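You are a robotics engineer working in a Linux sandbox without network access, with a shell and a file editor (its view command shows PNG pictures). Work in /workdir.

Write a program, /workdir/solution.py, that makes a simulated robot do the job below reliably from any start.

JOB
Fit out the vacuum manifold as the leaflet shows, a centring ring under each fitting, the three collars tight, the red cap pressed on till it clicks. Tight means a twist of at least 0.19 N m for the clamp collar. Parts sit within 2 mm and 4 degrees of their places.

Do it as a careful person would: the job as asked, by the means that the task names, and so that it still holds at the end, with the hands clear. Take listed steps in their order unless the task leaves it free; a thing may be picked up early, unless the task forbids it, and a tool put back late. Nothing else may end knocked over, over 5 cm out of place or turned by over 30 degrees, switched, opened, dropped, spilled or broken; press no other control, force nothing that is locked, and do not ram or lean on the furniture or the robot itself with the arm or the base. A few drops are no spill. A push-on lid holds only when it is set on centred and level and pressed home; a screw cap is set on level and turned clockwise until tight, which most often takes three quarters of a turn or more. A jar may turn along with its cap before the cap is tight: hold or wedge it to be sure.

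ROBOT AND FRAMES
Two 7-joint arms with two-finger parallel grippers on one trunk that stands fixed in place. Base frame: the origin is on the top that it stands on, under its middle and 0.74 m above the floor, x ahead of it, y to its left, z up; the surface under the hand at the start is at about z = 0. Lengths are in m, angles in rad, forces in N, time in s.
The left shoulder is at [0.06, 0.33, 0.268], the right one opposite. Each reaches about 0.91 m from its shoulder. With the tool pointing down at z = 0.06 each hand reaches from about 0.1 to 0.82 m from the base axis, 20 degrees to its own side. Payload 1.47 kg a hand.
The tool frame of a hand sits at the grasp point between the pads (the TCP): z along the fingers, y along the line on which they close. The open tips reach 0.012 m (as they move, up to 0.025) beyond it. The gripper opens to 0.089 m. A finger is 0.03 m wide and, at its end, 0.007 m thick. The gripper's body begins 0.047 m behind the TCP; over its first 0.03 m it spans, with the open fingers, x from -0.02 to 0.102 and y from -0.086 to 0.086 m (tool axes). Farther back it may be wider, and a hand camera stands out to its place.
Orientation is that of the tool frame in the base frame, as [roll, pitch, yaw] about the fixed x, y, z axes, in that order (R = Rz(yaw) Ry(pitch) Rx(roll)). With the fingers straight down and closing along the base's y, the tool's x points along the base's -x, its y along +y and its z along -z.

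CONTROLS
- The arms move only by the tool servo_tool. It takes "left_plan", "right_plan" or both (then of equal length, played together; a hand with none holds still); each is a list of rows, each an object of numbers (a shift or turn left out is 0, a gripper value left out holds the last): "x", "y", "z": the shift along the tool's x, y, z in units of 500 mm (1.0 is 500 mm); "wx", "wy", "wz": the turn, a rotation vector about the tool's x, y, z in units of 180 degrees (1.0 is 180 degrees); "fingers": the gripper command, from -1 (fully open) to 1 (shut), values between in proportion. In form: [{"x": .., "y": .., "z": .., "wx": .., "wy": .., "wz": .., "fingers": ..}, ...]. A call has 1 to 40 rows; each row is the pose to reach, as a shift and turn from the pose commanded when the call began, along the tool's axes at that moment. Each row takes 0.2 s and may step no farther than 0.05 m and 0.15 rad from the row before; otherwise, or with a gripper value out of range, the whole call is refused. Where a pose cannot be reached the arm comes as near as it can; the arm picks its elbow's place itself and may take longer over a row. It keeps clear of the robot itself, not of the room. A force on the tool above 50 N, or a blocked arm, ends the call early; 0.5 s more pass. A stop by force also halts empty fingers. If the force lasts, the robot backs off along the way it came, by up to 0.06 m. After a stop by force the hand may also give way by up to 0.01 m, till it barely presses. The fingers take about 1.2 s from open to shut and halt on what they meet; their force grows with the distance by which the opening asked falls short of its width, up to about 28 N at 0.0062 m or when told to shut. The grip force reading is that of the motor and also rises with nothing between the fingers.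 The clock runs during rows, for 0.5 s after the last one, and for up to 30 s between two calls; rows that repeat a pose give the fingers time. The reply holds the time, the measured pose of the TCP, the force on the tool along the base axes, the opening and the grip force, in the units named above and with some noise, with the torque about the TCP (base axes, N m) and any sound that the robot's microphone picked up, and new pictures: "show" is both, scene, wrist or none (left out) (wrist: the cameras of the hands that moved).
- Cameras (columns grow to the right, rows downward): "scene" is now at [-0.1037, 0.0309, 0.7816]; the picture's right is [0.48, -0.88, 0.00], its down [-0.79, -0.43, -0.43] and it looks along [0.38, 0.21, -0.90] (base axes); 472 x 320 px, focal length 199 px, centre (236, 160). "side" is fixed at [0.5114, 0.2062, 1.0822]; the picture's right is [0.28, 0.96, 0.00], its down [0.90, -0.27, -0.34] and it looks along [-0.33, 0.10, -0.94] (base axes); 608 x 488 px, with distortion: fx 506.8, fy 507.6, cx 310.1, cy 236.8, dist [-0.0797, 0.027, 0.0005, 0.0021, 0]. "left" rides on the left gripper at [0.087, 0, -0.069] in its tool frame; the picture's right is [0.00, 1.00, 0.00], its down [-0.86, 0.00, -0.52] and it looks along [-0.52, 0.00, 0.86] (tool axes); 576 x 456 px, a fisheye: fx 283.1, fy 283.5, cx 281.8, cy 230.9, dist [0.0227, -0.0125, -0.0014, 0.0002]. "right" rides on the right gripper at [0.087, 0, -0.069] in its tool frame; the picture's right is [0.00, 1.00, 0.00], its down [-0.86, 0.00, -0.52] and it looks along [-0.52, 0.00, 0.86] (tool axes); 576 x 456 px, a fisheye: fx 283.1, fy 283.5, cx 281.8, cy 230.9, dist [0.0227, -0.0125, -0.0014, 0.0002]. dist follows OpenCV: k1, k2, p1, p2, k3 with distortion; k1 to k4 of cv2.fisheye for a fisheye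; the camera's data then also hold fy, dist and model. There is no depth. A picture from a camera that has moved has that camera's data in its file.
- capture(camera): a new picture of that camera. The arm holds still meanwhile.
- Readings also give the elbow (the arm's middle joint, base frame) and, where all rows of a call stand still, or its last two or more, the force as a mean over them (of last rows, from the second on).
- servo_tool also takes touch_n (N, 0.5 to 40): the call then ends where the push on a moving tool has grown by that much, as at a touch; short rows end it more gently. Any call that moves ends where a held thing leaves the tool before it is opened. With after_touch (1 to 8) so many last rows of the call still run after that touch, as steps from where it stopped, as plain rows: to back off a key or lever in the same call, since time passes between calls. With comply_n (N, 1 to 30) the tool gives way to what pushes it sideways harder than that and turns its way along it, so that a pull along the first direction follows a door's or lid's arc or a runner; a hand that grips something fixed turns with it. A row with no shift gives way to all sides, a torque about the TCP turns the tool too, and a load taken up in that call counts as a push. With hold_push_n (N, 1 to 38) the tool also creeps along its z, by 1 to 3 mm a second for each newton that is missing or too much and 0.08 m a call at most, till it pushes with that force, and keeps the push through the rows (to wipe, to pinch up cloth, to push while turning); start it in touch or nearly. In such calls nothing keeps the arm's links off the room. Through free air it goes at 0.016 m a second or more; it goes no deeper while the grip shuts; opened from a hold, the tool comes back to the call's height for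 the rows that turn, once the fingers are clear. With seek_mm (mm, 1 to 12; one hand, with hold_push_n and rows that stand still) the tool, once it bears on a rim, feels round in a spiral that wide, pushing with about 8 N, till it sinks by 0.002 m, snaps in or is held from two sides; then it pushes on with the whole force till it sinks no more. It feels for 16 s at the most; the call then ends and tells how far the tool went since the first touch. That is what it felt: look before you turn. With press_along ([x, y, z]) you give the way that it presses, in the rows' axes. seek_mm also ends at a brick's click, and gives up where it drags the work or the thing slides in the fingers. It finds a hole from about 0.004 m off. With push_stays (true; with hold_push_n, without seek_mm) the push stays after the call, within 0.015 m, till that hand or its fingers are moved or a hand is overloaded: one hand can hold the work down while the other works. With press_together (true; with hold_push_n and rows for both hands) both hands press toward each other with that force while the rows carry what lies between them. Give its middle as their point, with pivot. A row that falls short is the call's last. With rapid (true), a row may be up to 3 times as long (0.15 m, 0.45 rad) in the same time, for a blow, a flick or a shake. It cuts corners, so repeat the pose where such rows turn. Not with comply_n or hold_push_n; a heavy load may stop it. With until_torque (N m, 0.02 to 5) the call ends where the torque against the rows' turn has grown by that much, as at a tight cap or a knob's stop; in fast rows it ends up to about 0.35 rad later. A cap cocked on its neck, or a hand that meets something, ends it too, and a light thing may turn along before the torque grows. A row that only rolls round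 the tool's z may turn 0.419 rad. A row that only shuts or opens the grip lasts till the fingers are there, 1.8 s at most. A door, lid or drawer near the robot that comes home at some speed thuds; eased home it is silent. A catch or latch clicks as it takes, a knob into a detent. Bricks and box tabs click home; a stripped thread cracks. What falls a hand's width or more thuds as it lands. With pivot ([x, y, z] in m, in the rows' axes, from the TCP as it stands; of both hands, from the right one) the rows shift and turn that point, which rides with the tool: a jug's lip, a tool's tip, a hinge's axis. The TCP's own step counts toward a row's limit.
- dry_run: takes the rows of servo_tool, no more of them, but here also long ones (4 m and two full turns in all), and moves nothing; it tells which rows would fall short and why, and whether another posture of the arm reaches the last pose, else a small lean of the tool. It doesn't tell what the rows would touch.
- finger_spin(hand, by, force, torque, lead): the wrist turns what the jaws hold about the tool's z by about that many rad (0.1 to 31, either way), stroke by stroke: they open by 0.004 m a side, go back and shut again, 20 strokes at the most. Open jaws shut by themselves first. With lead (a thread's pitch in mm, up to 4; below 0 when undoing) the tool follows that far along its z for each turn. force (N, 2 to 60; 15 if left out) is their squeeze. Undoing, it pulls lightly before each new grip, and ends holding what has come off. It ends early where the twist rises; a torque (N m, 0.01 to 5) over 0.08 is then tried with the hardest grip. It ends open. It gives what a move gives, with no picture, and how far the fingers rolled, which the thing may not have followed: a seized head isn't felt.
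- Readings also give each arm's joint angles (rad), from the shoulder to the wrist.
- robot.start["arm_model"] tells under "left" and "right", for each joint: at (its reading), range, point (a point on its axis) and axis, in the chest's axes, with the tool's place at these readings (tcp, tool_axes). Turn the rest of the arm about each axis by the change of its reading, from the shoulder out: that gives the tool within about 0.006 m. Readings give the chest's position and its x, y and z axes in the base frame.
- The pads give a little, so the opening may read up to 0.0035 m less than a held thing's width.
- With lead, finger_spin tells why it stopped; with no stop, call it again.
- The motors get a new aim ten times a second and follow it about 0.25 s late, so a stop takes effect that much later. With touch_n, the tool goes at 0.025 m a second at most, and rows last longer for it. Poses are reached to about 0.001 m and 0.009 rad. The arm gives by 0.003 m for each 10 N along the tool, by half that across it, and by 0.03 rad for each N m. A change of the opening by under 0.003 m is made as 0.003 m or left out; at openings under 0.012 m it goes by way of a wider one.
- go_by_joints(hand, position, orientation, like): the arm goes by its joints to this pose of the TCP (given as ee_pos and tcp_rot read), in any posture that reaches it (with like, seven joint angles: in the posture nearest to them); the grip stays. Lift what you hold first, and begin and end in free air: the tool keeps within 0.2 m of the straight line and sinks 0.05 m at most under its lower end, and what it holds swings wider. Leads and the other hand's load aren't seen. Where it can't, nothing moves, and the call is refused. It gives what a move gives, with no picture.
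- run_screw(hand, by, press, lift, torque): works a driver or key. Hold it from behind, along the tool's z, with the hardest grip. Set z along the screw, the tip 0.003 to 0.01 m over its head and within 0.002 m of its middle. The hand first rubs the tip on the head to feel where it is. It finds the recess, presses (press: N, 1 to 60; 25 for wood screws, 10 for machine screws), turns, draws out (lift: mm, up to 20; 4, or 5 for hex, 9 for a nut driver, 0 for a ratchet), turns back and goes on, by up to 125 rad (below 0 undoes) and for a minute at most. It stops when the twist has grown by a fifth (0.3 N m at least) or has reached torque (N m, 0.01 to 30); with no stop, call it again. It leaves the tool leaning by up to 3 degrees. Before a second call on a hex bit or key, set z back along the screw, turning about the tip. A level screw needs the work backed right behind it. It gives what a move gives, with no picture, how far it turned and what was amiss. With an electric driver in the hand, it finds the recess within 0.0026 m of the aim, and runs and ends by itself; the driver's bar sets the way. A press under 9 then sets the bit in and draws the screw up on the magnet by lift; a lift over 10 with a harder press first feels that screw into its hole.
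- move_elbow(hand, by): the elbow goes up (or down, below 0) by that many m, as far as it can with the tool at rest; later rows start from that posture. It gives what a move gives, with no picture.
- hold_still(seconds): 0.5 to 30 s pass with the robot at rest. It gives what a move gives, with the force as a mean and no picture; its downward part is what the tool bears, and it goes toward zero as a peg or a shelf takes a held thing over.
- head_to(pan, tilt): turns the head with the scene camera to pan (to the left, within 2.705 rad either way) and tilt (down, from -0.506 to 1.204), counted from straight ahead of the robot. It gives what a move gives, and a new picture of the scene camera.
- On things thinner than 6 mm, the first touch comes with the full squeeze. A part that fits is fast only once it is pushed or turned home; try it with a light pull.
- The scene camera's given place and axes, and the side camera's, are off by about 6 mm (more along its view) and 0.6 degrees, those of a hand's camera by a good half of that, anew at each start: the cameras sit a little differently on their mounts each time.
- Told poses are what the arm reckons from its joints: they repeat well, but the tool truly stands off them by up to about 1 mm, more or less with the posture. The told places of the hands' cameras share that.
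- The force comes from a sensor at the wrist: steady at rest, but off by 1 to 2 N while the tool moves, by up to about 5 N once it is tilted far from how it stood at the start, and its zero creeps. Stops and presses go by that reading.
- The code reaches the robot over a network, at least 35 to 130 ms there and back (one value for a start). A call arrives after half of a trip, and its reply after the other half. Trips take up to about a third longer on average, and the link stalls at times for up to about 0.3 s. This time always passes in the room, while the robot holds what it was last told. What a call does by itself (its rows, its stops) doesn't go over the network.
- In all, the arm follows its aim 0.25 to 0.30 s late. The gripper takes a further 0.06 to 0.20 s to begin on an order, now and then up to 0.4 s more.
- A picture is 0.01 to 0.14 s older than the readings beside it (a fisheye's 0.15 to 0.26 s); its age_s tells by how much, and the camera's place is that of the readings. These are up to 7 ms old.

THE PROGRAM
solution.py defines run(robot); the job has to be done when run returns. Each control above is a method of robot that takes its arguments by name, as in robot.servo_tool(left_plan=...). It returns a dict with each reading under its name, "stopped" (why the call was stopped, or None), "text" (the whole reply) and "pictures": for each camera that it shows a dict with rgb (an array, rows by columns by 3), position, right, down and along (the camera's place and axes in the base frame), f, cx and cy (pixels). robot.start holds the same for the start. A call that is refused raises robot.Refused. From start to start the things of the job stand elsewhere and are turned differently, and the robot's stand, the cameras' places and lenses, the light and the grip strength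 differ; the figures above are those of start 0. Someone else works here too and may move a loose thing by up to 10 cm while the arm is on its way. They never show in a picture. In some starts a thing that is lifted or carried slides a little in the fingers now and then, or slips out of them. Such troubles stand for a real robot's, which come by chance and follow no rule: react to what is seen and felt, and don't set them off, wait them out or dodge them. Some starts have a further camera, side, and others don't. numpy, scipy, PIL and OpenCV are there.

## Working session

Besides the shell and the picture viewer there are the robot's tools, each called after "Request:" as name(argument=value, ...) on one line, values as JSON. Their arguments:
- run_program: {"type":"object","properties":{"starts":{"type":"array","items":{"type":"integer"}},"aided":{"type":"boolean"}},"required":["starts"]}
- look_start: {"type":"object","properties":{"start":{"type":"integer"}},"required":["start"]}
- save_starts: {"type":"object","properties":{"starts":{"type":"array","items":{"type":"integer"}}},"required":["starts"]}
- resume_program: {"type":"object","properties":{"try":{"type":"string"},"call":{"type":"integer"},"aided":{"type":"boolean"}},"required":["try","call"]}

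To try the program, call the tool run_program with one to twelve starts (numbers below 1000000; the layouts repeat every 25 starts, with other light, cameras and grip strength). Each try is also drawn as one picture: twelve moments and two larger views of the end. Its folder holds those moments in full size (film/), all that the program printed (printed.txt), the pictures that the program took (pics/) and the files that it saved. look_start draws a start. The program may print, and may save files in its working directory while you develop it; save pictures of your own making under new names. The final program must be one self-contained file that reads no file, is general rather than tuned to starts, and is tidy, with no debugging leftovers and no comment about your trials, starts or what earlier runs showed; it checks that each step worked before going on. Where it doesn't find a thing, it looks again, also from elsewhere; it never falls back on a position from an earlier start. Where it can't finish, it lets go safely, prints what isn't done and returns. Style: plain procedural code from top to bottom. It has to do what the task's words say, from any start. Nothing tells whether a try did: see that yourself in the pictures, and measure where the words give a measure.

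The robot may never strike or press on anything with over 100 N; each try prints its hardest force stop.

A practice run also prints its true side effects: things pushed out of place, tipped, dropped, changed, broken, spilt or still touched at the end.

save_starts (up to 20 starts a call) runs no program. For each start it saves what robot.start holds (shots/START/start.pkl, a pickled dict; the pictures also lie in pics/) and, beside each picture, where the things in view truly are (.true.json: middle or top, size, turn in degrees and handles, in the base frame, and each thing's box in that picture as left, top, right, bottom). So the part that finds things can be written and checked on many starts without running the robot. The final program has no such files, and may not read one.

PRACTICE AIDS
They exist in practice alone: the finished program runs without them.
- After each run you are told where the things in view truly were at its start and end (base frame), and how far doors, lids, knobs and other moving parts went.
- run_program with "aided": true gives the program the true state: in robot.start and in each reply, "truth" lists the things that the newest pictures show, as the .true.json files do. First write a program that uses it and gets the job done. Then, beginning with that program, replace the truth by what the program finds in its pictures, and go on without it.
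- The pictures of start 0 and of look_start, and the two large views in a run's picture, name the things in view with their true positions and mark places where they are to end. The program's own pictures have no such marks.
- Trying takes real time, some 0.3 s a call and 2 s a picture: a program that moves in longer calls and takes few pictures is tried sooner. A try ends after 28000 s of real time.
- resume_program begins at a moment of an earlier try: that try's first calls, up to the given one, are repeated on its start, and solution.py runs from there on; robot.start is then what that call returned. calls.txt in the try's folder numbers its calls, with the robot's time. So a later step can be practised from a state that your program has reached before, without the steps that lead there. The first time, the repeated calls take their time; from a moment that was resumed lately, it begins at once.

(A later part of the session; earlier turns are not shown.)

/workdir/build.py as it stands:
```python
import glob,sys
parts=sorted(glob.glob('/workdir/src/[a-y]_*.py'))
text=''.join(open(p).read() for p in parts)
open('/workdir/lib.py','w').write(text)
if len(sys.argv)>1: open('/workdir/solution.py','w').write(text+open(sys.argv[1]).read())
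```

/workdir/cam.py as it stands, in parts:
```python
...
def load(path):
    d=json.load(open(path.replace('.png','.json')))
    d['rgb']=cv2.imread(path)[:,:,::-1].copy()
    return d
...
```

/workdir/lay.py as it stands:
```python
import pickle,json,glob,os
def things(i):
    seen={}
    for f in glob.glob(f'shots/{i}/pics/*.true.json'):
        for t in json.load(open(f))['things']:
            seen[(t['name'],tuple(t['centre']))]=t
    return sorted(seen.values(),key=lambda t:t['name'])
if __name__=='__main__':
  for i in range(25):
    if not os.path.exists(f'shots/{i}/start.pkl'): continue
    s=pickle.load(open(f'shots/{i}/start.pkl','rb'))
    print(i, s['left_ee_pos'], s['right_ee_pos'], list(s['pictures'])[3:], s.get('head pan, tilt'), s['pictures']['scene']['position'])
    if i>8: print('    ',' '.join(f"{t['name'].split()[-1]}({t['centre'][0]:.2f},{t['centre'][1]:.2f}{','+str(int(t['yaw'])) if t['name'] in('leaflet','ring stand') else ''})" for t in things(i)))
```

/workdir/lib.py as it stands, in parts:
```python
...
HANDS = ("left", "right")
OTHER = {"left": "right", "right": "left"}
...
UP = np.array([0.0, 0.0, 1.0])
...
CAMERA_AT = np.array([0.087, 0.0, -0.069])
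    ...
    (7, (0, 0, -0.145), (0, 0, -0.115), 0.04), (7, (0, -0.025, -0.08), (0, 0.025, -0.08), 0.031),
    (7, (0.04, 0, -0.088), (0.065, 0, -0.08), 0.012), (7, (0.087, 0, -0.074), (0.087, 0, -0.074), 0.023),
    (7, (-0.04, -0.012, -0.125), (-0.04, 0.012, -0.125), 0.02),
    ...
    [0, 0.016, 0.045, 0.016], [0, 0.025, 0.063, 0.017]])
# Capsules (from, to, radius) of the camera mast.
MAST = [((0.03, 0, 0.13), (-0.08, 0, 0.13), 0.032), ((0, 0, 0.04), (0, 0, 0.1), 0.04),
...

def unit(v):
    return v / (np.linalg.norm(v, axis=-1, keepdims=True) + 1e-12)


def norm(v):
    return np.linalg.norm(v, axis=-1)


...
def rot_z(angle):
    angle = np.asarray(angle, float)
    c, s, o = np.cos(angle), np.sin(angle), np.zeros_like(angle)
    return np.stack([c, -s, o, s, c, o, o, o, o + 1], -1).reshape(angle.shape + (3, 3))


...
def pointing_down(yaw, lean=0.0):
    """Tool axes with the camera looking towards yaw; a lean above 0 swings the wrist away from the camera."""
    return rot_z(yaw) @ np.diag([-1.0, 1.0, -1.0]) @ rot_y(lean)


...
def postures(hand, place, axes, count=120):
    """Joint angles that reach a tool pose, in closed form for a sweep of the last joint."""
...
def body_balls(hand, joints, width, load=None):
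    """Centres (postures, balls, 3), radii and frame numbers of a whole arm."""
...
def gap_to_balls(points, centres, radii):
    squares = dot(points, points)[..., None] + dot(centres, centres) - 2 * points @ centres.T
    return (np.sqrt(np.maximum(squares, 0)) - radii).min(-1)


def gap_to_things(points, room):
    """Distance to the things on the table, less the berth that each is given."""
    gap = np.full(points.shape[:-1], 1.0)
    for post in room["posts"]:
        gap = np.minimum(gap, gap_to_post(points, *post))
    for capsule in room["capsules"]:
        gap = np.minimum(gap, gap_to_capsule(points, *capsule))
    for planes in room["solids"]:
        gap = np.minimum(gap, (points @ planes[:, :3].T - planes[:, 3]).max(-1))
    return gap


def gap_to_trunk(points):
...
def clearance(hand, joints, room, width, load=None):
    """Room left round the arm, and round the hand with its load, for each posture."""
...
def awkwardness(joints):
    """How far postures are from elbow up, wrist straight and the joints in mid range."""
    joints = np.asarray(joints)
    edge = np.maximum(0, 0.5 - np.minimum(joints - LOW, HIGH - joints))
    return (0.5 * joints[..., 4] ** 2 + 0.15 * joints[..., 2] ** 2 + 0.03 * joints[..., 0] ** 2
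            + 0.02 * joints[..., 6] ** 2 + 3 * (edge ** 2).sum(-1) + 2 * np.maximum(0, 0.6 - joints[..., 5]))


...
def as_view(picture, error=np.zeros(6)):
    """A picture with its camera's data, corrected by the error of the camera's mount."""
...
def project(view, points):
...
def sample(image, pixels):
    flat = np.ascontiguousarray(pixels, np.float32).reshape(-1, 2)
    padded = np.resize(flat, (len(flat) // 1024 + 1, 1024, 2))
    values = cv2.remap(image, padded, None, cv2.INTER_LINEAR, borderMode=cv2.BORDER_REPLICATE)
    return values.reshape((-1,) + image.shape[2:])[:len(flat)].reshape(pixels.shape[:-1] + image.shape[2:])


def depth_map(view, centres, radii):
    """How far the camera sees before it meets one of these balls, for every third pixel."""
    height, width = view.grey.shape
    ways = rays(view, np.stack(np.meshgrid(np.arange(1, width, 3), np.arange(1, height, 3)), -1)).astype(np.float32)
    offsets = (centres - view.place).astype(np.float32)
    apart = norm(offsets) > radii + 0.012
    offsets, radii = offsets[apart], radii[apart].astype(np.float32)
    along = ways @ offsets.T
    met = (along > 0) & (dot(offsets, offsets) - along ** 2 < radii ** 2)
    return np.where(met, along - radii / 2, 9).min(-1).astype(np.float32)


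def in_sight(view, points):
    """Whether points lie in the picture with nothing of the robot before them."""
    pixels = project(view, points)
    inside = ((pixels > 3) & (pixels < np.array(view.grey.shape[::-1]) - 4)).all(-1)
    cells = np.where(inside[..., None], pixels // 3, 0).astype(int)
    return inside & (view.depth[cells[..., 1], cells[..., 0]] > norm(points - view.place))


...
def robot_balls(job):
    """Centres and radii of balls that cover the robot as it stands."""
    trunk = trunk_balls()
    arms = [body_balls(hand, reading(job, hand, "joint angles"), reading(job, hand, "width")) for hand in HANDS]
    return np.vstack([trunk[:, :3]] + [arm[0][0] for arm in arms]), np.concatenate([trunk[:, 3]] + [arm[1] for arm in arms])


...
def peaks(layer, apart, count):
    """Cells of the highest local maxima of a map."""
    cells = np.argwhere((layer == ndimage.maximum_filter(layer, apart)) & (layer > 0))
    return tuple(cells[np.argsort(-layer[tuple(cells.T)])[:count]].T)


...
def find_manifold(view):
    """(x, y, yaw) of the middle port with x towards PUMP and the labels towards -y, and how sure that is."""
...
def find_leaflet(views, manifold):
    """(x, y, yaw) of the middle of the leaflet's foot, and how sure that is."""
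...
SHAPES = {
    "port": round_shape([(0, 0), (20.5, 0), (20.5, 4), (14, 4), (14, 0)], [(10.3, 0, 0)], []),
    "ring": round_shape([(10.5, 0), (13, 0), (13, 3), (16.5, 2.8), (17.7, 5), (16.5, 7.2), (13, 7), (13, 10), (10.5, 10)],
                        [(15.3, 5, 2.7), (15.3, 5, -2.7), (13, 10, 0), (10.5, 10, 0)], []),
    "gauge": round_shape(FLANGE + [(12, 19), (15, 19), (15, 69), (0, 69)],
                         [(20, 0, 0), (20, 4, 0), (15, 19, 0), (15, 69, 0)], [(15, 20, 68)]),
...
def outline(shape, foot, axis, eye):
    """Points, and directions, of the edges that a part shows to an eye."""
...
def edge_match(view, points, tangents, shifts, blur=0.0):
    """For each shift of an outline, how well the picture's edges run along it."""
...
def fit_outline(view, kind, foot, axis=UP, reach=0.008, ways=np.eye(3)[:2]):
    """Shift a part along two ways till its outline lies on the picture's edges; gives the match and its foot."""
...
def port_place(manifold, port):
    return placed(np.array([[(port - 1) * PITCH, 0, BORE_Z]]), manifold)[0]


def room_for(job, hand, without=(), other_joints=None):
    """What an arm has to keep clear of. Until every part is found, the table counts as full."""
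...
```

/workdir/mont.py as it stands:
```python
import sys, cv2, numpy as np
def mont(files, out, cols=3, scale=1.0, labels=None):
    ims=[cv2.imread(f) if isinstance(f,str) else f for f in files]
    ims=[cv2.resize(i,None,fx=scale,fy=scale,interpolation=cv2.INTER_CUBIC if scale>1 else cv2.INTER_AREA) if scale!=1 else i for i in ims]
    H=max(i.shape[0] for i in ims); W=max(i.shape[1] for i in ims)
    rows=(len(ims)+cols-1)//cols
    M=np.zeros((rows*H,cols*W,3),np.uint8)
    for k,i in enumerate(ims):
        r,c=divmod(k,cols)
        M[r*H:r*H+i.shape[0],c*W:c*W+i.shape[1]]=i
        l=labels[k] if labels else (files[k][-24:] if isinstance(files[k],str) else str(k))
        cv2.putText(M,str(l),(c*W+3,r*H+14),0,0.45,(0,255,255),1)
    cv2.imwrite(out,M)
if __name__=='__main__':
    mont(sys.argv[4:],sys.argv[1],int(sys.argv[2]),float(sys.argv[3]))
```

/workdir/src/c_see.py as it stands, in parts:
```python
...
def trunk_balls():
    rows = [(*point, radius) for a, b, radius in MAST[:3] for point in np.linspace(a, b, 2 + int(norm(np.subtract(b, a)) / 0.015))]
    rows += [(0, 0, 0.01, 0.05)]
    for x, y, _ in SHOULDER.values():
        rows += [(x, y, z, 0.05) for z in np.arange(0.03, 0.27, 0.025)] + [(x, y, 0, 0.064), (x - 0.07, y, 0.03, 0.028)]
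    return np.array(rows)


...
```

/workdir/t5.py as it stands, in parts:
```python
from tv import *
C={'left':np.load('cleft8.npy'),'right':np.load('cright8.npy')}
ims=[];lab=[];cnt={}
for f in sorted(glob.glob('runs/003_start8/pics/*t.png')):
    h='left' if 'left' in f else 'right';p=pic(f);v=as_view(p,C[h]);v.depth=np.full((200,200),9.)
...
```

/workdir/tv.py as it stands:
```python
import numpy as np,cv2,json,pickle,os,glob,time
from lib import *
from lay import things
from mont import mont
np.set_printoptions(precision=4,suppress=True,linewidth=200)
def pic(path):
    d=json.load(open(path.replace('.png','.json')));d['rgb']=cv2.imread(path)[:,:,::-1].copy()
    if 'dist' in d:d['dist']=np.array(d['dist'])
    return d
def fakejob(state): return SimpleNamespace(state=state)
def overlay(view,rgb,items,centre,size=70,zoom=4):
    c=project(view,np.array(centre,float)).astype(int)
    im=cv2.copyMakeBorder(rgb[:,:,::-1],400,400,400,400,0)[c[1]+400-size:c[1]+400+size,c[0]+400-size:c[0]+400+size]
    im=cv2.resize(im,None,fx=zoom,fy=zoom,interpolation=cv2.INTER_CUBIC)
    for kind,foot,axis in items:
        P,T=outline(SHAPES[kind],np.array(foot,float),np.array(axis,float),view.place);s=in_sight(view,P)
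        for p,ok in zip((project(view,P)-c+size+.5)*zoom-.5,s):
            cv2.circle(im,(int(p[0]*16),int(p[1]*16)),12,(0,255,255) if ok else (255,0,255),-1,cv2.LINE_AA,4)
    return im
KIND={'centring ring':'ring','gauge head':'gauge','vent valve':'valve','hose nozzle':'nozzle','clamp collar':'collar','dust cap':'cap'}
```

```bash
cd /workdir && cat >> tv.py <<'EOF'
def rec(f): return pickle.load(open(f,'rb'))
def viewof(r,error=None):
    v=as_view(r['picture'],r['error'] if error is None else error);v.depth=depth_map(v,*robot_balls(fakejob(r['state'])));return v
EOF
cat > t6.py <<'EOF'
from tv import *
ims=[]
for d,hand in (('014_start28','right'),('014_start35','left')):
    r=rec(f'runs/{d}/v001.pkl');v=viewof(r)
    job=SimpleNamespace(state=r['state'],parts=[],searching=True,parked={h:True for h in HANDS})
    s,job.manifold=find_manifold(v);s,job.leaflet=find_leaflet([v],job.manifold);print(job.manifold,job.leaflet,r['state'][OTHER[hand]+'_joint angles'])
    room=room_for(job,hand);target=port_place(job.manifold,1)
    for yaw in np.arange(4)*np.pi/2:
        axes=pointing_down(yaw);eye=target-0.16*axes@[-np.sin(.5),0,np.cos(.5)]
        Q=postures(hand,eye-axes@CAMERA_AT,axes,60);a=awkwardness(Q);Q=Q[np.argsort(a)[:40]]
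        c=clearance(hand,Q,room,0.0888);q=Q[c.argmax()]
        C,R,L=body_balls(hand,q,0.0888);C=C[0]
        g=[gap_to_things(C,room)-R,np.where(L>=2,gap_to_trunk(C)-R,1),gap_to_balls(C,*room['other arm'])-R]
        print(yaw,len(Q),c.max(),[(round(x.min(),3),int(L[x.argmin()])) for x in g])
for d in ('015_start40','015_start43','014_start32'):
    r=rec(f'runs/{d}/v001.pkl');v=viewof(r);im=r['picture']['rgb'][:,:,::-1].copy()
    m=cv2.resize((v.depth<5).astype(np.uint8),None,fx=3,fy=3,interpolation=0);cs,_=cv2.findContours(m,cv2.RETR_LIST,1);cv2.drawContours(im,cs,-1,(0,0,255),1);ims.append(im)
mont(ims,'v/a.png',3,1.2)
EOF
python3 t6.py
```

```text
[ 0.2493  0.2113 -1.5597] [ 0.4733  0.1541 -1.813 ] [-1.47, -0.398, -0.009, 0.897, -0.023, 2.3, 0.822]
0.0 33 0.021546303619951267 [(np.float64(0.054), 7), (np.float64(0.093), 7), (np.float64(0.056), 7)]
1.5707963267948966 22 0.007710563955220179 [(np.float64(0.054), 7), (np.float64(0.097), 7), (np.float64(0.043), 5)]
3.141592653589793 33 0.0037505451478141386 [(np.float64(0.054), 7), (np.float64(0.058), 3), (np.float64(0.039), 5)]
4.71238898038469 33 0.017970025513188125 [(np.float64(0.054), 7), (np.float64(0.073), 3), (np.float64(0.053), 5)]
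[ 0.2007 -0.1653 -1.5818] [ 0.4697 -0.1041 -1.8729] [-1.012, -0.403, 0.0, 0.902, 0.005, 2.299, 1.22]
0.0 40 0.016384556928213466 [(np.float64(0.054), 7), (np.float64(0.089), 3), (np.float64(0.051), 5)]
1.5707963267948966 40 0.009017786784479995 [(np.float64(0.054), 7), (np.float64(0.095), 7), (np.float64(0.034), 7)]
3.141592653589793 40 0.0009962535320831249 [(np.float64(0.054), 7), (np.float64(0.072), 3), (np.float64(0.036), 5)]
4.71238898038469 40 0.0019418440603537705 [(np.float64(0.054), 7), (np.float64(0.077), 3), (np.float64(0.031), 7)]
```

View /workdir/v/a.png

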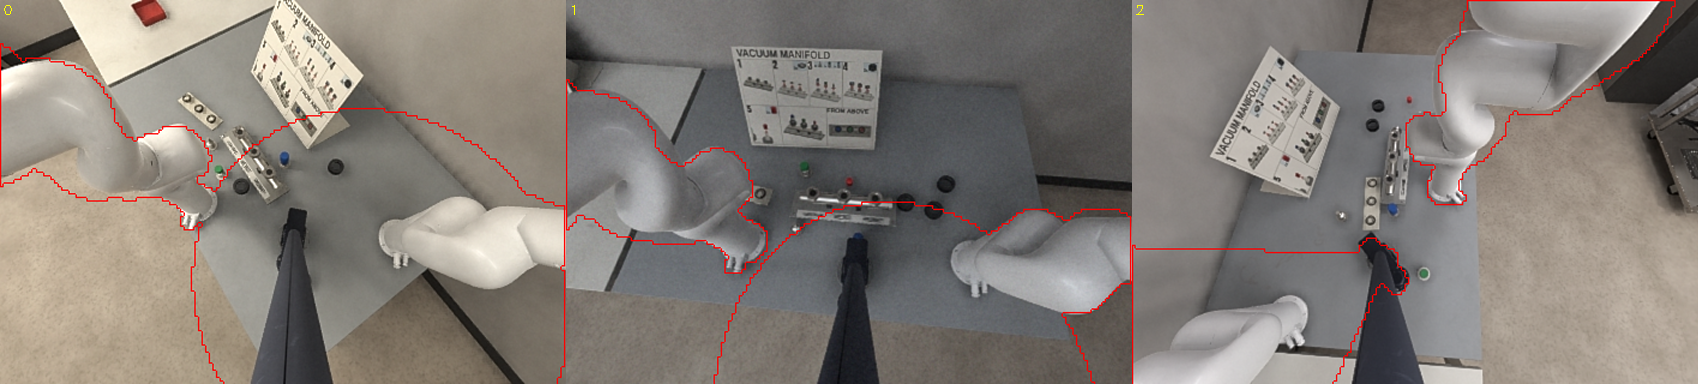

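```bash
cd /workdir && python3 - <<'EOF'
s=open('src/c_see.py').read()
s=s.replace('''    rows += [(0, 0, 0.01, 0.05)]
''','''    rows = [row for row in rows if row[2] < 0.55] + [(0, 0, 0.01, 0.05)]
''')
open('src/c_see.py','w').write(s)
EOF
python3 build.py
cat > t7.py <<'EOF'
from tv import *
ims=[]
for f in sorted(glob.glob('runs/015_start44/v*.pkl'))[:1]+sorted(glob.glob('runs/015_start44/v*.pkl'))[3::2]+sorted(glob.glob('runs/014_start32/v*.pkl'))[7:10]:
    r=rec(f);v=viewof(r);im=r['picture']['rgb'][:,:,::-1].copy()
    m=cv2.resize((v.depth<5).astype(np.uint8),None,fx=3,fy=3,interpolation=0);cs,_=cv2.findContours(m,cv2.RETR_LIST,1);cv2.drawContours(im,cs,-1,(0,0,255),1);ims.append(im)
mont(ims[:12],'v/a.png',4,0.8)
for d in sorted(glob.glob('runs/01[345]*')):
    r=rec(d+'/v001.pkl');v=viewof(r);s,m=find_manifold(v);l,_=find_leaflet([v],m);print(d[-2:],'%.2f %.2f'%(s,l),end='; ')
EOF
python3 t7.py
```

```text
t1 1.18 0.67; t8 1.32 0.69; 25 1.55 0.97; 27 1.56 0.62; 28 1.55 0.86; 29 1.28 0.87; 30 1.44 0.66; 32 1.09 0.81; 34 1.32 0.70; 35 1.59 0.76; 36 1.47 0.73; 37 1.48 0.85; 38 1.25 0.70; 39 1.44 0.66; 40 1.38 0.65; 41 1.51 0.95; 43 1.55 0.75; 44 1.56 0.68; 45 1.35 0.72; 46 1.54 0.82; 47 1.54 0.81; 48 1.60 0.85; 49 1.48 0.68; 
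```

View /workdir/v/a.png

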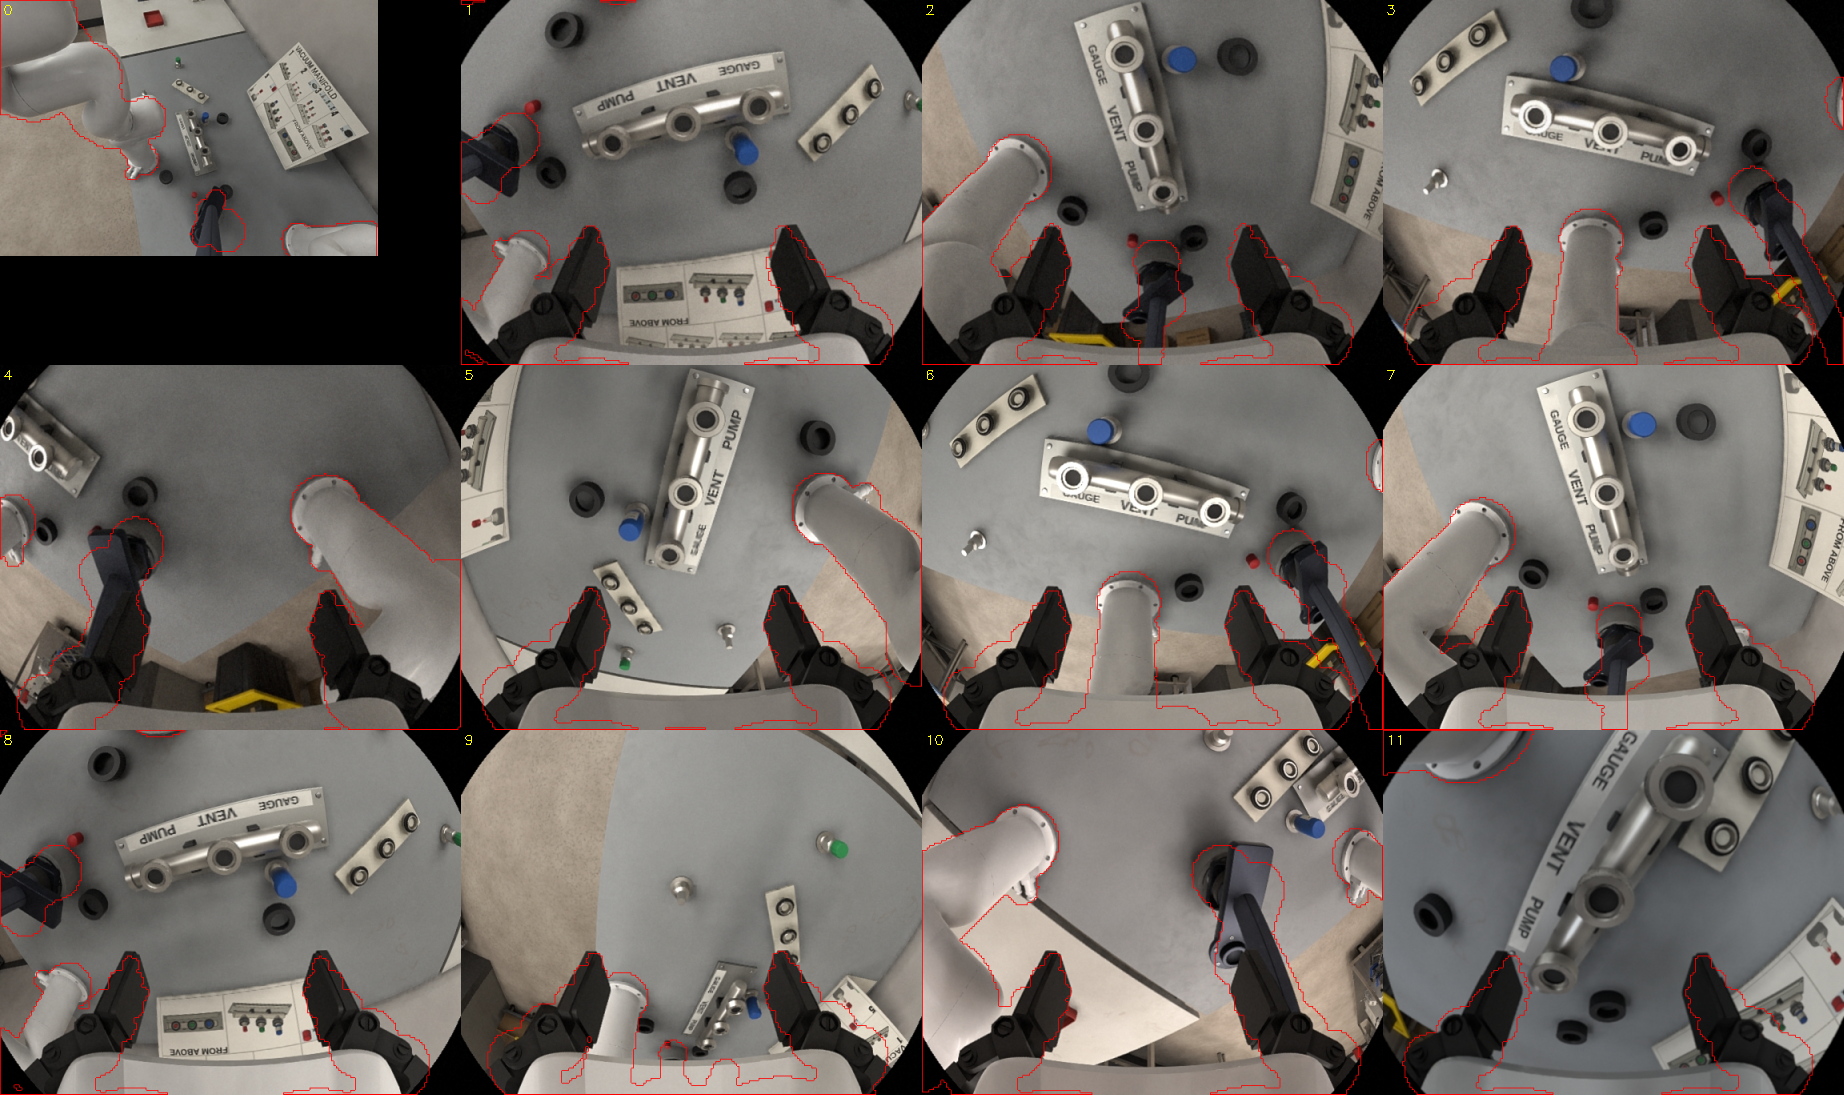

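```bash
cd /workdir && cat > t8.py <<'EOF'
from tv import *
ims=[];c=np.array([-0.01,0,0.09]);cand=[]
for d in sorted(glob.glob('runs/01[345]*')):
    if not os.path.exists(d+'/cal.pkl'): continue
    E=rec(d+'/cal.pkl')[0]
    for f in sorted(glob.glob(d+'/v*.pkl'))[1:]:
        r=rec(f);p=r['picture'];e=np.array(p['position']);w=unit(c-e)
        if w@p['along']>0.85: cand.append((np.arctan2(e[1],e[0]),norm(c-e),f,E[r['camera']]))
sel=[]
for a in (-1.6,-1.0,-0.3,0.2,0.6,1.0,1.5,2.5):
    sel.append(min(cand,key=lambda k:abs(k[0]-a)+2*k[1]))
pickle.dump(sel,open('mastviews.pkl','wb'))
EOF
python3 t8.py; cat > t9.py <<'EOF'
from tv import *
ims=[];c=np.array([-0.015,0,0.09])
def boxl(lo,hi):
    L=[]
    for a in range(3):
        for s in (0,1):
            for t in (0,1):
                p=np.zeros((2,3));o=[k for k in range(3) if k!=a];p[:,a]=lo[a],hi[a];p[:,o[0]]=(lo,hi)[s][o[0]];p[:,o[1]]=(lo,hi)[t][o[1]];L.append(np.linspace(*p,8))
    return L
def cir(x,y,z,r): a=np.linspace(0,6.3,40);return np.c_[x+r*np.cos(a),y+r*np.sin(a),z+0*a]
exec(open('mastmodel.py').read())
for a,d,f,e in rec('mastviews.pkl'):
    r=rec(f);v=as_view(r['picture'],e);z=3
    w=unit(c-v.place);x=unit(np.cross(w,UP));y=np.cross(w,x)
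    g=np.linspace(-.13,.13,450);P=c+g[None,:,None]*x+g[:,None,None]*y
    im=sample(r['picture']['rgb'].astype(np.float32),project(v,P));im=(255*np.clip(im/170,0,1)**0.6).astype(np.uint8)[:,:,::-1].copy()
    for L in LINES:
        q=L-v.place;q=q/(q@w)[:,None]*norm(c-v.place);uv=(np.c_[q@x,q@y]+.13)/.26*449
        cv2.polylines(im,[(uv*16).astype(np.int32)],False,(0,255,255),1,cv2.LINE_AA,4)
    ims.append(im);print(v.place)
mont(ims,'v/a.png',4,1)
EOF
cat > mastmodel.py <<'EOF'
LINES=boxl([-0.11,-0.028,0.12],[0.055,0.028,0.15])+[cir(0,0,0,0.045),cir(0,0,0.07,0.04)]
EOF
python3 t9.py
```

```text
[ 0.1788 -0.1525  0.3435]
[ 0.1788 -0.1525  0.3435]
[ 0.1864 -0.0845  0.3425]
[0.2677 0.0908 0.331 ]
[0.1249 0.1229 0.3387]
[0.1249 0.1229 0.3387]
[0.1249 0.1229 0.3387]
[0.1249 0.1229 0.3387]
```

View /workdir/v/a.png

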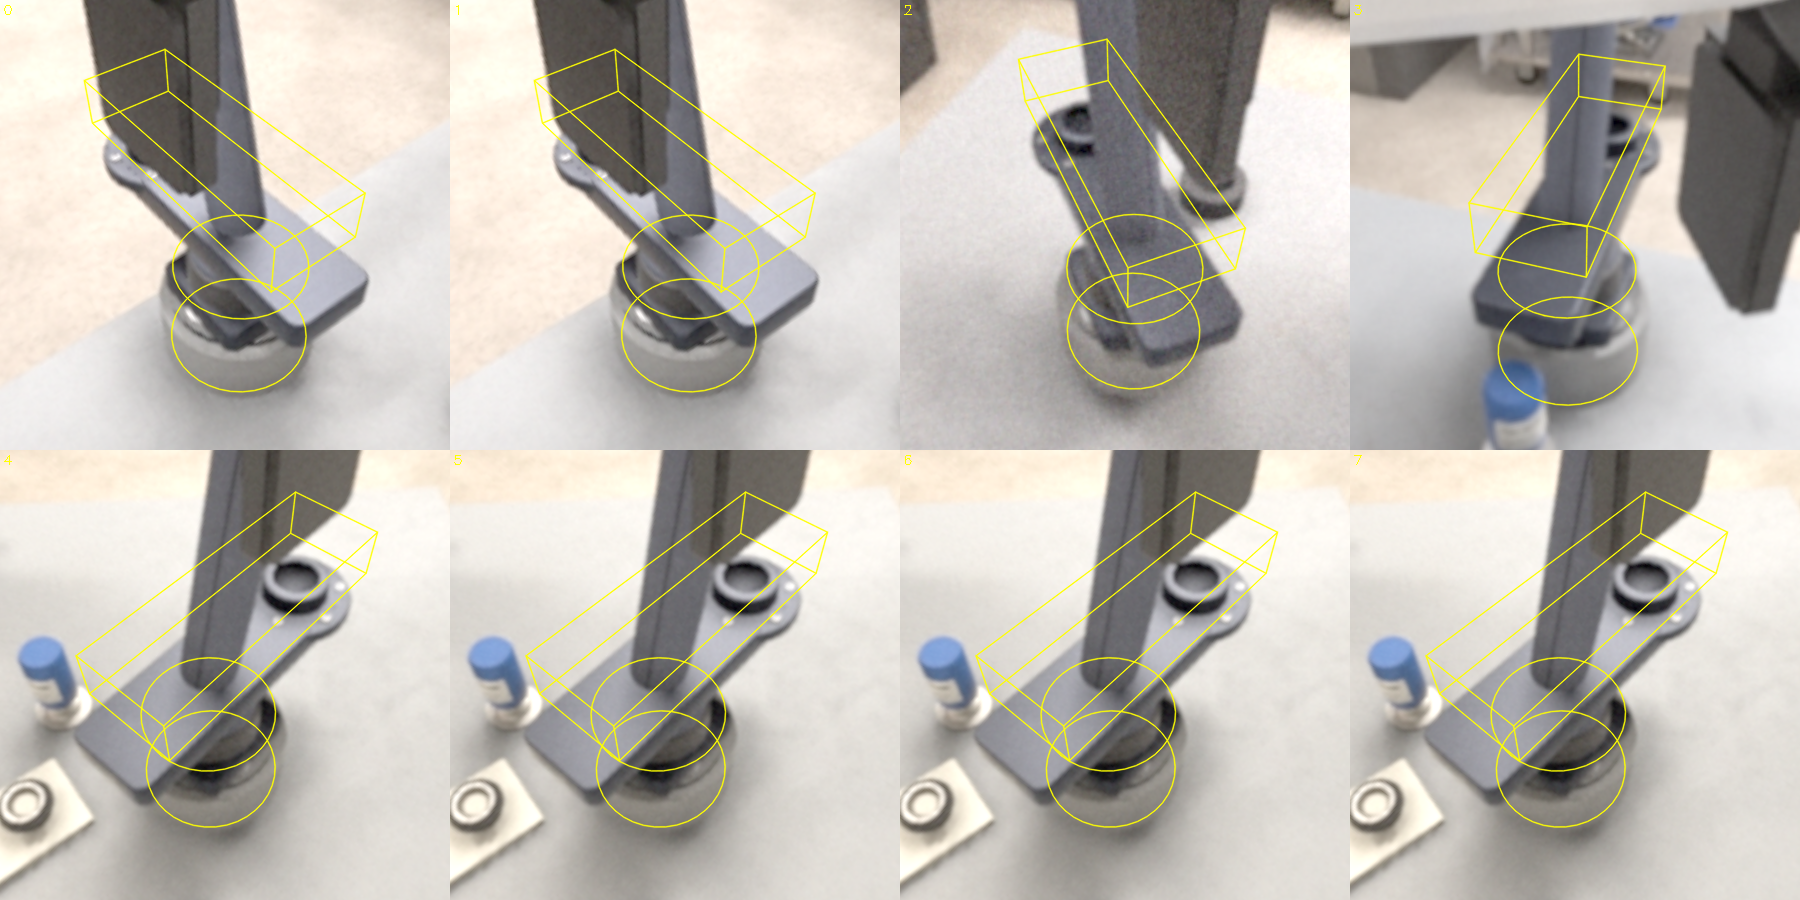

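```bash
cd /workdir && cat > t10.py <<'EOF'
from tv import *
c=np.array([-0.015,0,0.09])
E={0:[0.1788,-0.1525,0.3435],2:[0.1864,-0.0845,0.3425],3:[0.2677,0.0908,0.331],4:[0.1249,0.1229,0.3387]}
def tri(obs):
    A=np.zeros((3,3));b=np.zeros(3)
    for k,(u,v) in obs.items():
        e=np.array(E[k]);w=unit(c-e);x=unit(np.cross(w,UP));y=np.cross(w,x)
        d=unit(c+(u/449*.26-.13)*x+(v/449*.26-.13)*y-e);M=np.eye(3)-np.outer(d,d);A+=M;b+=M@e
    return np.linalg.solve(A,b)
print(tri({0:(297,324),2:(250,350),3:(122,295),4:(73,288)}))
print(tri({0:(370,280),2:(345,310),3:(230,324),4:(138,346)}))
print(tri({2:(185,120),3:(255,125),4:(295,133)}))
print(tri({0:(238,228),2:(238,240),3:(220,222),4:(208,226)}))
print(tri({0:(298,345),2:(254,368),3:(126,314),4:(78,300)}))
import glob
for d in sorted(glob.glob('runs/012*')):
    for f in sorted(glob.glob(d+'/pics/*scene.json'))[1:]:
        j=json.load(open(f));print(j['position'],np.round(np.arctan2(j['along'][1],j['along'][0]),2),end=' | ')
    print()
EOF
python3 t10.py; cat > mastmodel.py <<'EOF'
LINES=boxl([-0.11,-0.03,0.07],[0.062,0.03,0.088])+[cir(0,0,0,0.05),cir(0,0,0.035,0.05),cir(-0.108,0,0.088,0.036)]+[np.linspace([0,s*.018,0.088],[-0.15,s*.018,0.76],30) for s in (1,-1)]
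EOF
python3 t9.py >/dev/null; python3 -c "
import cv2;i=cv2.imread('v/a.png');import numpy as np;cv2.imwrite('v/a.png',np.hstack([i[:450,450:],i[450:,:450]]))"
```

```text
[ 0.0716 -0.0235  0.1067]
[0.0714 0.0266 0.1051]
[-0.0767  0.0004  0.1203]
[-0.0008 -0.0002  0.0994]
[ 0.0731 -0.0231  0.0937]
[-0.1038, 0.0308, 0.7816] 0.5 | [-0.139, 0.0542, 0.7768] 1.2 | [-0.103, -0.0113, 0.7768] -0.2 | 
[-0.0986, -0.0167, 0.7812] -0.27 | [-0.1075, 0.0244, 0.7767] 0.43 | [-0.127, -0.0476, 0.7767] -0.96 | 
[-0.1, 0.0327, 0.7852] 0.5 | [-0.1389, 0.0542, 0.7767] 1.2 | [-0.103, -0.0115, 0.7767] -0.2 | 
[-0.1002, 0.0457, 0.7927] 0.65 | [-0.1475, 0.0566, 0.7767] 1.35 | [-0.1021, -0.0028, 0.7767] -0.05 | 
```

View /workdir/v/a.png

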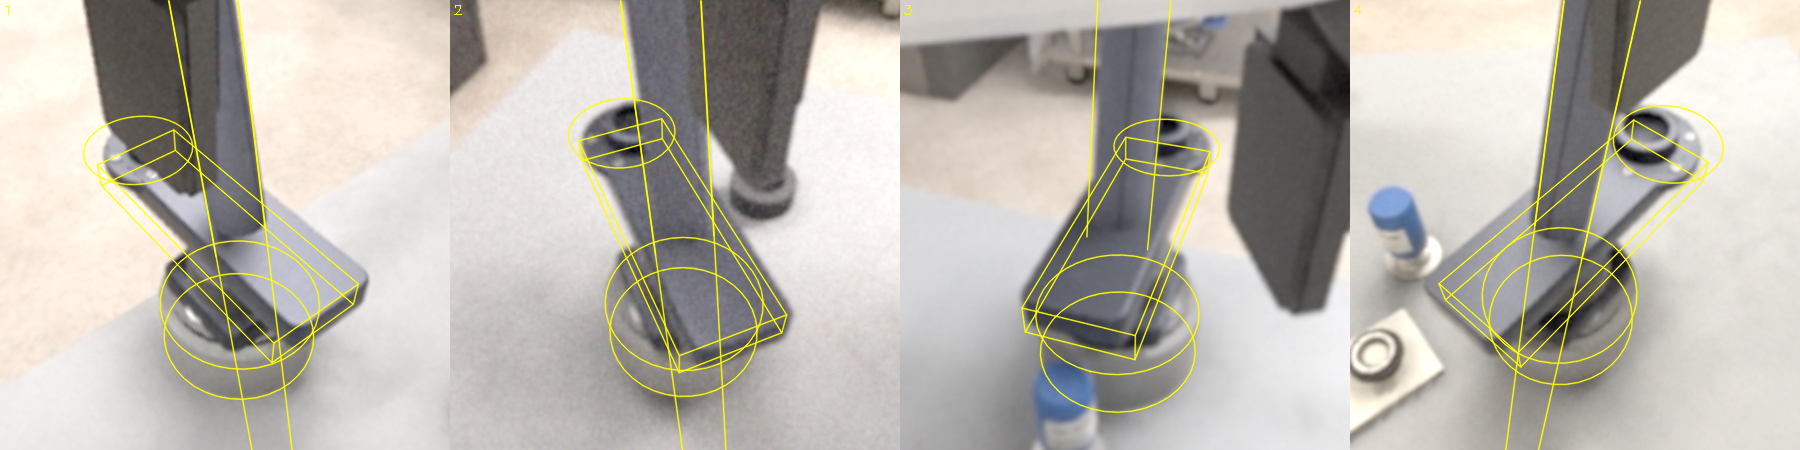

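```bash
cd /workdir && python3 - <<'EOF'
s=open('src/a_kin.py').read()
old=s[s.index('# Capsules (from, to, radius) of the camera mast.'):s.index('def unit(v)')]
new='''# The camera mast: capsules (from, to, radius), and the middle and half size of the plate at its foot.
MAST = [((0, 0, 0.02), (0, 0, 0.06), 0.046), ((-0.078, 0, 0.1), (-0.078, 0, 0.1), 0.035),
        ((0, 0, 0.1), (-0.16, 0, 0.76), 0.024), ((-0.16, 0, 0.8), (-0.16, 0, 0.8), 0.11)]
MAST_PLATE = np.array([[-0.003, 0, 0.098], [0.077, 0.028, 0.009]])


'''
s=s.replace(old,new)
s=s.replace('''    gap = np.full(points.shape[:-1], 1.0)
    for capsule in MAST:''','''    gap = norm(np.maximum(np.abs(points - MAST_PLATE[0]) - MAST_PLATE[1], 0))
    for capsule in MAST:''')
s=s.replace('''    (7, (0.04, 0, -0.088),''','''    (7, (0.012, -0.03, -0.06), (0.012, 0.03, -0.06), 0.013), (7, (-0.012, -0.03, -0.06), (-0.012, 0.03, -0.06), 0.013),
    (7, (0.04, 0, -0.088),''')
open('src/a_kin.py','w').write(s)
s=open('src/c_see.py').read()
s=s.replace('''[(0, 0, 0.01, 0.05)]
''','''[(0, 0, 0.01, 0.05)]
    rows += [(x, y, 0.098, 0.016) for x in np.arange(-0.07, 0.07, 0.015) for y in (-0.016, 0, 0.016)]
''')
s=s.replace('''    return np.where(met, along - radii / 2, 9).min(-1).astype(np.float32)''','''    depth = np.where(met, along - radii / 2, 9).min(-1)
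    if view.dist is not None:
        depth[(ways @ view.axes[:, 2] < 0.58) | (ways @ view.axes[:, 1] > 0.55)] = 0
    return depth''')
open('src/c_see.py','w').write(s)
EOF
python3 build.py
cat > t11.py <<'EOF'
from tv import *
import lib
inst={k:[] for k in KIND.values()}
def add(v,T):
    for t in T:
        k=KIND.get(t['name'])
        if not k: continue
        foot=np.array([*t['centre'][:2],0.016 if k=='ring' else 0]);d=foot-v.place
        if norm(d)<0.27 and -d[2]/norm(d)>0.62 and in_sight(v,foot+np.array([[0,0,0],[0,0,SHAPES[k].height]])).all():
            s,ft=fit_outline(v,k,foot,reach=0.003)
            if s>0.25: inst[k].append([SimpleNamespace(**{a:b for a,b in vars(v).items() if a not in('colour','edges','grey')},edges=v.edges,grey=np.broadcast_to(0,v.grey.shape)),ft])
C={'left':np.load('cleft8.npy'),'right':np.load('cright8.npy')}
for f in sorted(glob.glob('runs/003_start8/pics/*t.png')):
    v=as_view(pic(f),C['left' if 'left' in f else 'right']);v.depth=np.full((200,200),9.);add(v,things(8))
for d in sorted(glob.glob('runs/01[345]*')):
    if not os.path.exists(d+'/cal.pkl'): continue
    E=rec(d+'/cal.pkl')[0]
    for f in sorted(glob.glob(d+'/v*.pkl'))[1:]:
        r=rec(f)
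        if r['picture']['position'][2]<0.25: add(viewof(r,E[r['camera']]),r['truth'])
for k,L in inst.items():
    L=sorted(L,key=lambda i:norm(i[0].place-i[1]))[:24];sh=SHAPES[k]
    print(k,len(L),'%.2f %.2f'%(norm(L[0][0].place-L[0][1]),norm(L[-1][0].place-L[-1][1])))
    for it in range(2):
      for j,rim in enumerate(sh.rims):
        sc={}
        for dr in np.arange(-1.5,1.6,0.5):
            tot=0
            one=SimpleNamespace(solid=sh.solid,rims=[rim+[dr/1000,0,0]],walls=[])
            dz=np.arange(-3,3.1,0.25)
            for v,ft in L:
                P,T=outline(one,ft,UP,v.place)
                if len(P)>5: tot=tot+edge_match(v,P,T,dz[:,None]*UP/1000)
            for a,b in zip(dz,tot/len(L)+0*dz): sc[dr,a]=b
        b=max(sc,key=sc.get)
        print('   ',(rim*1000).round(1),'%.2f'%sc[0,0],'->',(rim[:2]*1000+b).round(1),'%.2f'%sc[b])
        if sc[b]>0.25 and it==0 and not(j==0 and k!='ring'): sh.rims[j,:2]+=np.array(b)/1000*0.7
      for i in L: i[1]=fit_outline(i[0],k,i[1],reach=0.002)[1]
      print()
EOF
python3 t11.py
```

```text
ring 18 0.13 0.27
    [15.3  5.   2.7] 0.66 -> [14.8  5.5] 0.69
    [15.3  5.  -2.7] 0.19 -> [15.3  8. ] 0.63
    [13. 10.  0.] 0.67 -> [13.   9.5] 0.70
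    [10.5 10.   0. ] 0.49 -> [10.5  9.5] 0.51

    [15.   5.4  2.7] 0.71 -> [15.   5.4] 0.71
    [15.3  7.1 -2.7] 0.62 -> [15.8  8.6] 0.76
    [13.   9.6  0. ] 0.70 -> [13.   9.4] 0.70
    [10.5  9.6  0. ] 0.51 -> [10.5  9.4] 0.52

gauge 24 0.19 0.25
    [20.  0.  0.] 0.54 -> [20.   1.2] 0.57
    [20.  4.  0.] 0.46 -> [20.   1.5] 0.54
    [15. 19.  0.] 0.45 -> [15.  19.2] 0.45
    [15. 69.  0.] 0.25 -> [13.5 67. ] 0.47

    [20.  0.  0.] 0.55 -> [20.5  2.5] 0.58
    [20.   2.3  0. ] 0.54 -> [20.  1.] 0.58
    [15.  19.2  0. ] 0.48 -> [15.  19.2] 0.48
    [14.  67.6  0. ] 0.16 -> [14.4 68.9] 0.46

valve 24 0.17 0.27
    [20.  0.  0.] 0.54 -> [20.5  3. ] 0.65
    [20.  4.  0.] 0.49 -> [20.5  3. ] 0.57
    [13.3 35.   0. ] 0.47 -> [13.3 36.2] 0.52
    [13.3 55.   0. ] 0.31 -> [11.8 53.2] 0.49

    [20.  0.  0.] 0.56 -> [20.5  2.8] 0.67
    [20.4  3.3  0. ] 0.57 -> [20.4  2.3] 0.59
    [13.3 35.9  0. ] 0.54 -> [13.3 35.9] 0.54
    [12.2 53.8  0. ] 0.31 -> [12.8 54. ] 0.50

nozzle 21 0.18 0.27
    [20.  0.  0.] 0.33 -> [20.  3.] 0.55
    [20.  4.  0.] 0.55 -> [20.   4.5] 0.56
    [12. 26.  0.] 0.36 -> [12.  25.5] 0.37
    [ 5.2 54.   0. ] 0.33 -> [ 6.2 53.8] 0.48

    [20.  0.  0.] 0.32 -> [20.  3.] 0.53
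    [20.   4.4  0. ] 0.57 -> [20.   4.6] 0.57
    [12.  25.6  0. ] 0.38 -> [12.  25.4] 0.38
    [ 5.9 53.8  0. ] 0.50 -> [ 5.9 53.8] 0.50

collar 24 0.15 0.23
    [26.7  0.   0. ] 0.49 -> [27.2  2.5] 0.50
    [26.7 22.   0. ] 0.49 -> [26.7 21.8] 0.49
    [16. 22.  0.] 0.45 -> [16.5 20.8] 0.47

    [26.7  0.   0. ] 0.50 -> [27.2  2.2] 0.51
    [26.7 21.8  0. ] 0.49 -> [26.7 21.6] 0.49
    [16.4 21.1  0. ] 0.49 -> [16.4 20.9] 0.49

cap 24 0.16 0.25
    [10.5  0.   0. ] 0.47 -> [11.  3.] 0.59
    [10.5 23.   0. ] 0.69 -> [10.5 22.2] 0.71

    [10.5  0.   0. ] 0.51 -> [11.  3.] 0.61
    [10.5 22.5  0. ] 0.70 -> [10.5 21.7] 0.71
```

```bash
cd /workdir && cat > t12.py <<'EOF'
from tv import *
rr=np.arange(4,30,0.25)/1000;zz=np.arange(-4,74,0.25)/1000
acc={k:np.zeros((len(zz),len(rr))) for k in KIND.values()};cnt={k:0 for k in acc}
def add(v,T):
    for t in T:
        k=KIND.get(t['name'])
        if not k: continue
        foot=np.array([*t['centre'][:2],0.016 if k=='ring' else 0]);d=foot-v.place
        if norm(d)<0.3 and -d[2]/norm(d)>0.6 and in_sight(v,foot+np.array([[0,0,0],[0,0,SHAPES[k].height]])).all():
            a=np.linspace(0,2*np.pi,48,endpoint=False);o=rot_z(a)[:,:,0];T_=np.cross(UP,o)
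            P=foot+rr[None,:,None,None]*o+zz[:,None,None,None]*UP
            e=sample(v.edges,project(v,P));w=unit(project(v,P[:,20:21]+0.001*T_)-project(v,P[:,20:21]))
            s=e[...,0]*(w[...,1]**2-w[...,0]**2)-e[...,1]*2*w[...,0]*w[...,1]
            near=(o@unit(-d*[1,1,0]))>-0.35
            top=zz>SHAPES[k].height-0.006
            acc[k]+=np.where(top[:,None],s.mean(-1),s[...,near].mean(-1));cnt[k]+=1
for d in sorted(glob.glob('runs/01[345]*')):
    if not os.path.exists(d+'/cal.pkl'): continue
    E=rec(d+'/cal.pkl')[0]
    for f in sorted(glob.glob(d+'/v*.pkl'))[1:]:
        r=rec(f)
        if min(cnt.values())<40 or r['picture']['position'][2]<0.25: add(viewof(r,E[r['camera']]),[t for t in r['truth'] if t['name'] in KIND and cnt[KIND[t['name']]]<70])
ims=[]
for k,A in acc.items():
    A=A/cnt[k];c=peaks(A,7,8);print(k,cnt[k],[(round(rr[j]*1000,1),round(zz[i]*1000,1),round(A[i,j],2)) for i,j in zip(*[x.tolist() for x in c])].__repr__().replace('np.float64',''))
    ims.append(cv2.applyColorMap(np.clip(A[::-1]*400,0,255).astype(np.uint8),cv2.COLORMAP_JET))
mont(ims,'v/a.png',6,2.5,list(acc))
EOF
python3 t12.py
```

```text
ring 11 [((17.5), (4.0), (0.56)), ((12.0), (7.8), (0.54)), ((13.2), (9.8), (0.53)), ((8.5), (4.2), (0.42)), ((9.8), (9.8), (0.4)), ((18.0), (-1.2), (0.38)), ((22.2), (9.8), (0.16)), ((28.2), (8.5), (0.12))]
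gauge 53 [((20.2), (5.2), (0.49)), ((13.2), (68.8), (0.48)), ((14.5), (21.5), (0.4)), ((15.2), (56.2), (0.4)), ((15.2), (31.5), (0.32)), ((13.5), (4.8), (0.29)), ((15.2), (47.5), (0.27)), ((15.0), (42.5), (0.22))]
valve 40 [((20.0), (5.2), (0.52)), ((12.0), (55.0), (0.46)), ((13.2), (38.8), (0.43)), ((13.8), (5.8), (0.28)), ((13.8), (30.8), (0.22)), ((24.2), (5.0), (0.22)), ((7.8), (49.0), (0.15)), ((4.0), (67.2), (0.05))]
nozzle 27 [((20.0), (5.5), (0.51)), ((6.0), (54.5), (0.4)), ((11.8), (25.8), (0.34)), ((7.0), (31.2), (0.32)), ((13.5), (5.8), (0.32)), ((23.5), (-0.2), (0.24)), ((23.2), (3.8), (0.24)), ((7.2), (43.0), (0.11))]
collar 70 [((26.5), (21.8), (0.48)), ((27.0), (1.2), (0.44)), ((16.5), (21.0), (0.44)), ((29.8), (-4.0), (0.24)), ((21.2), (28.0), (0.23)), ((23.2), (16.0), (0.21)), ((9.5), (29.0), (0.14)), ((4.0), (41.2), (0.06))]
cap 51 [((10.2), (21.0), (0.65)), ((10.5), (1.2), (0.59)), ((15.2), (-0.8), (0.24)), ((8.8), (41.0), (0.05)), ((13.0), (44.8), (0.03)), ((10.0), (63.0), (0.03)), ((29.8), (19.2), (0.03)), ((9.8), (67.2), (0.03))]
```

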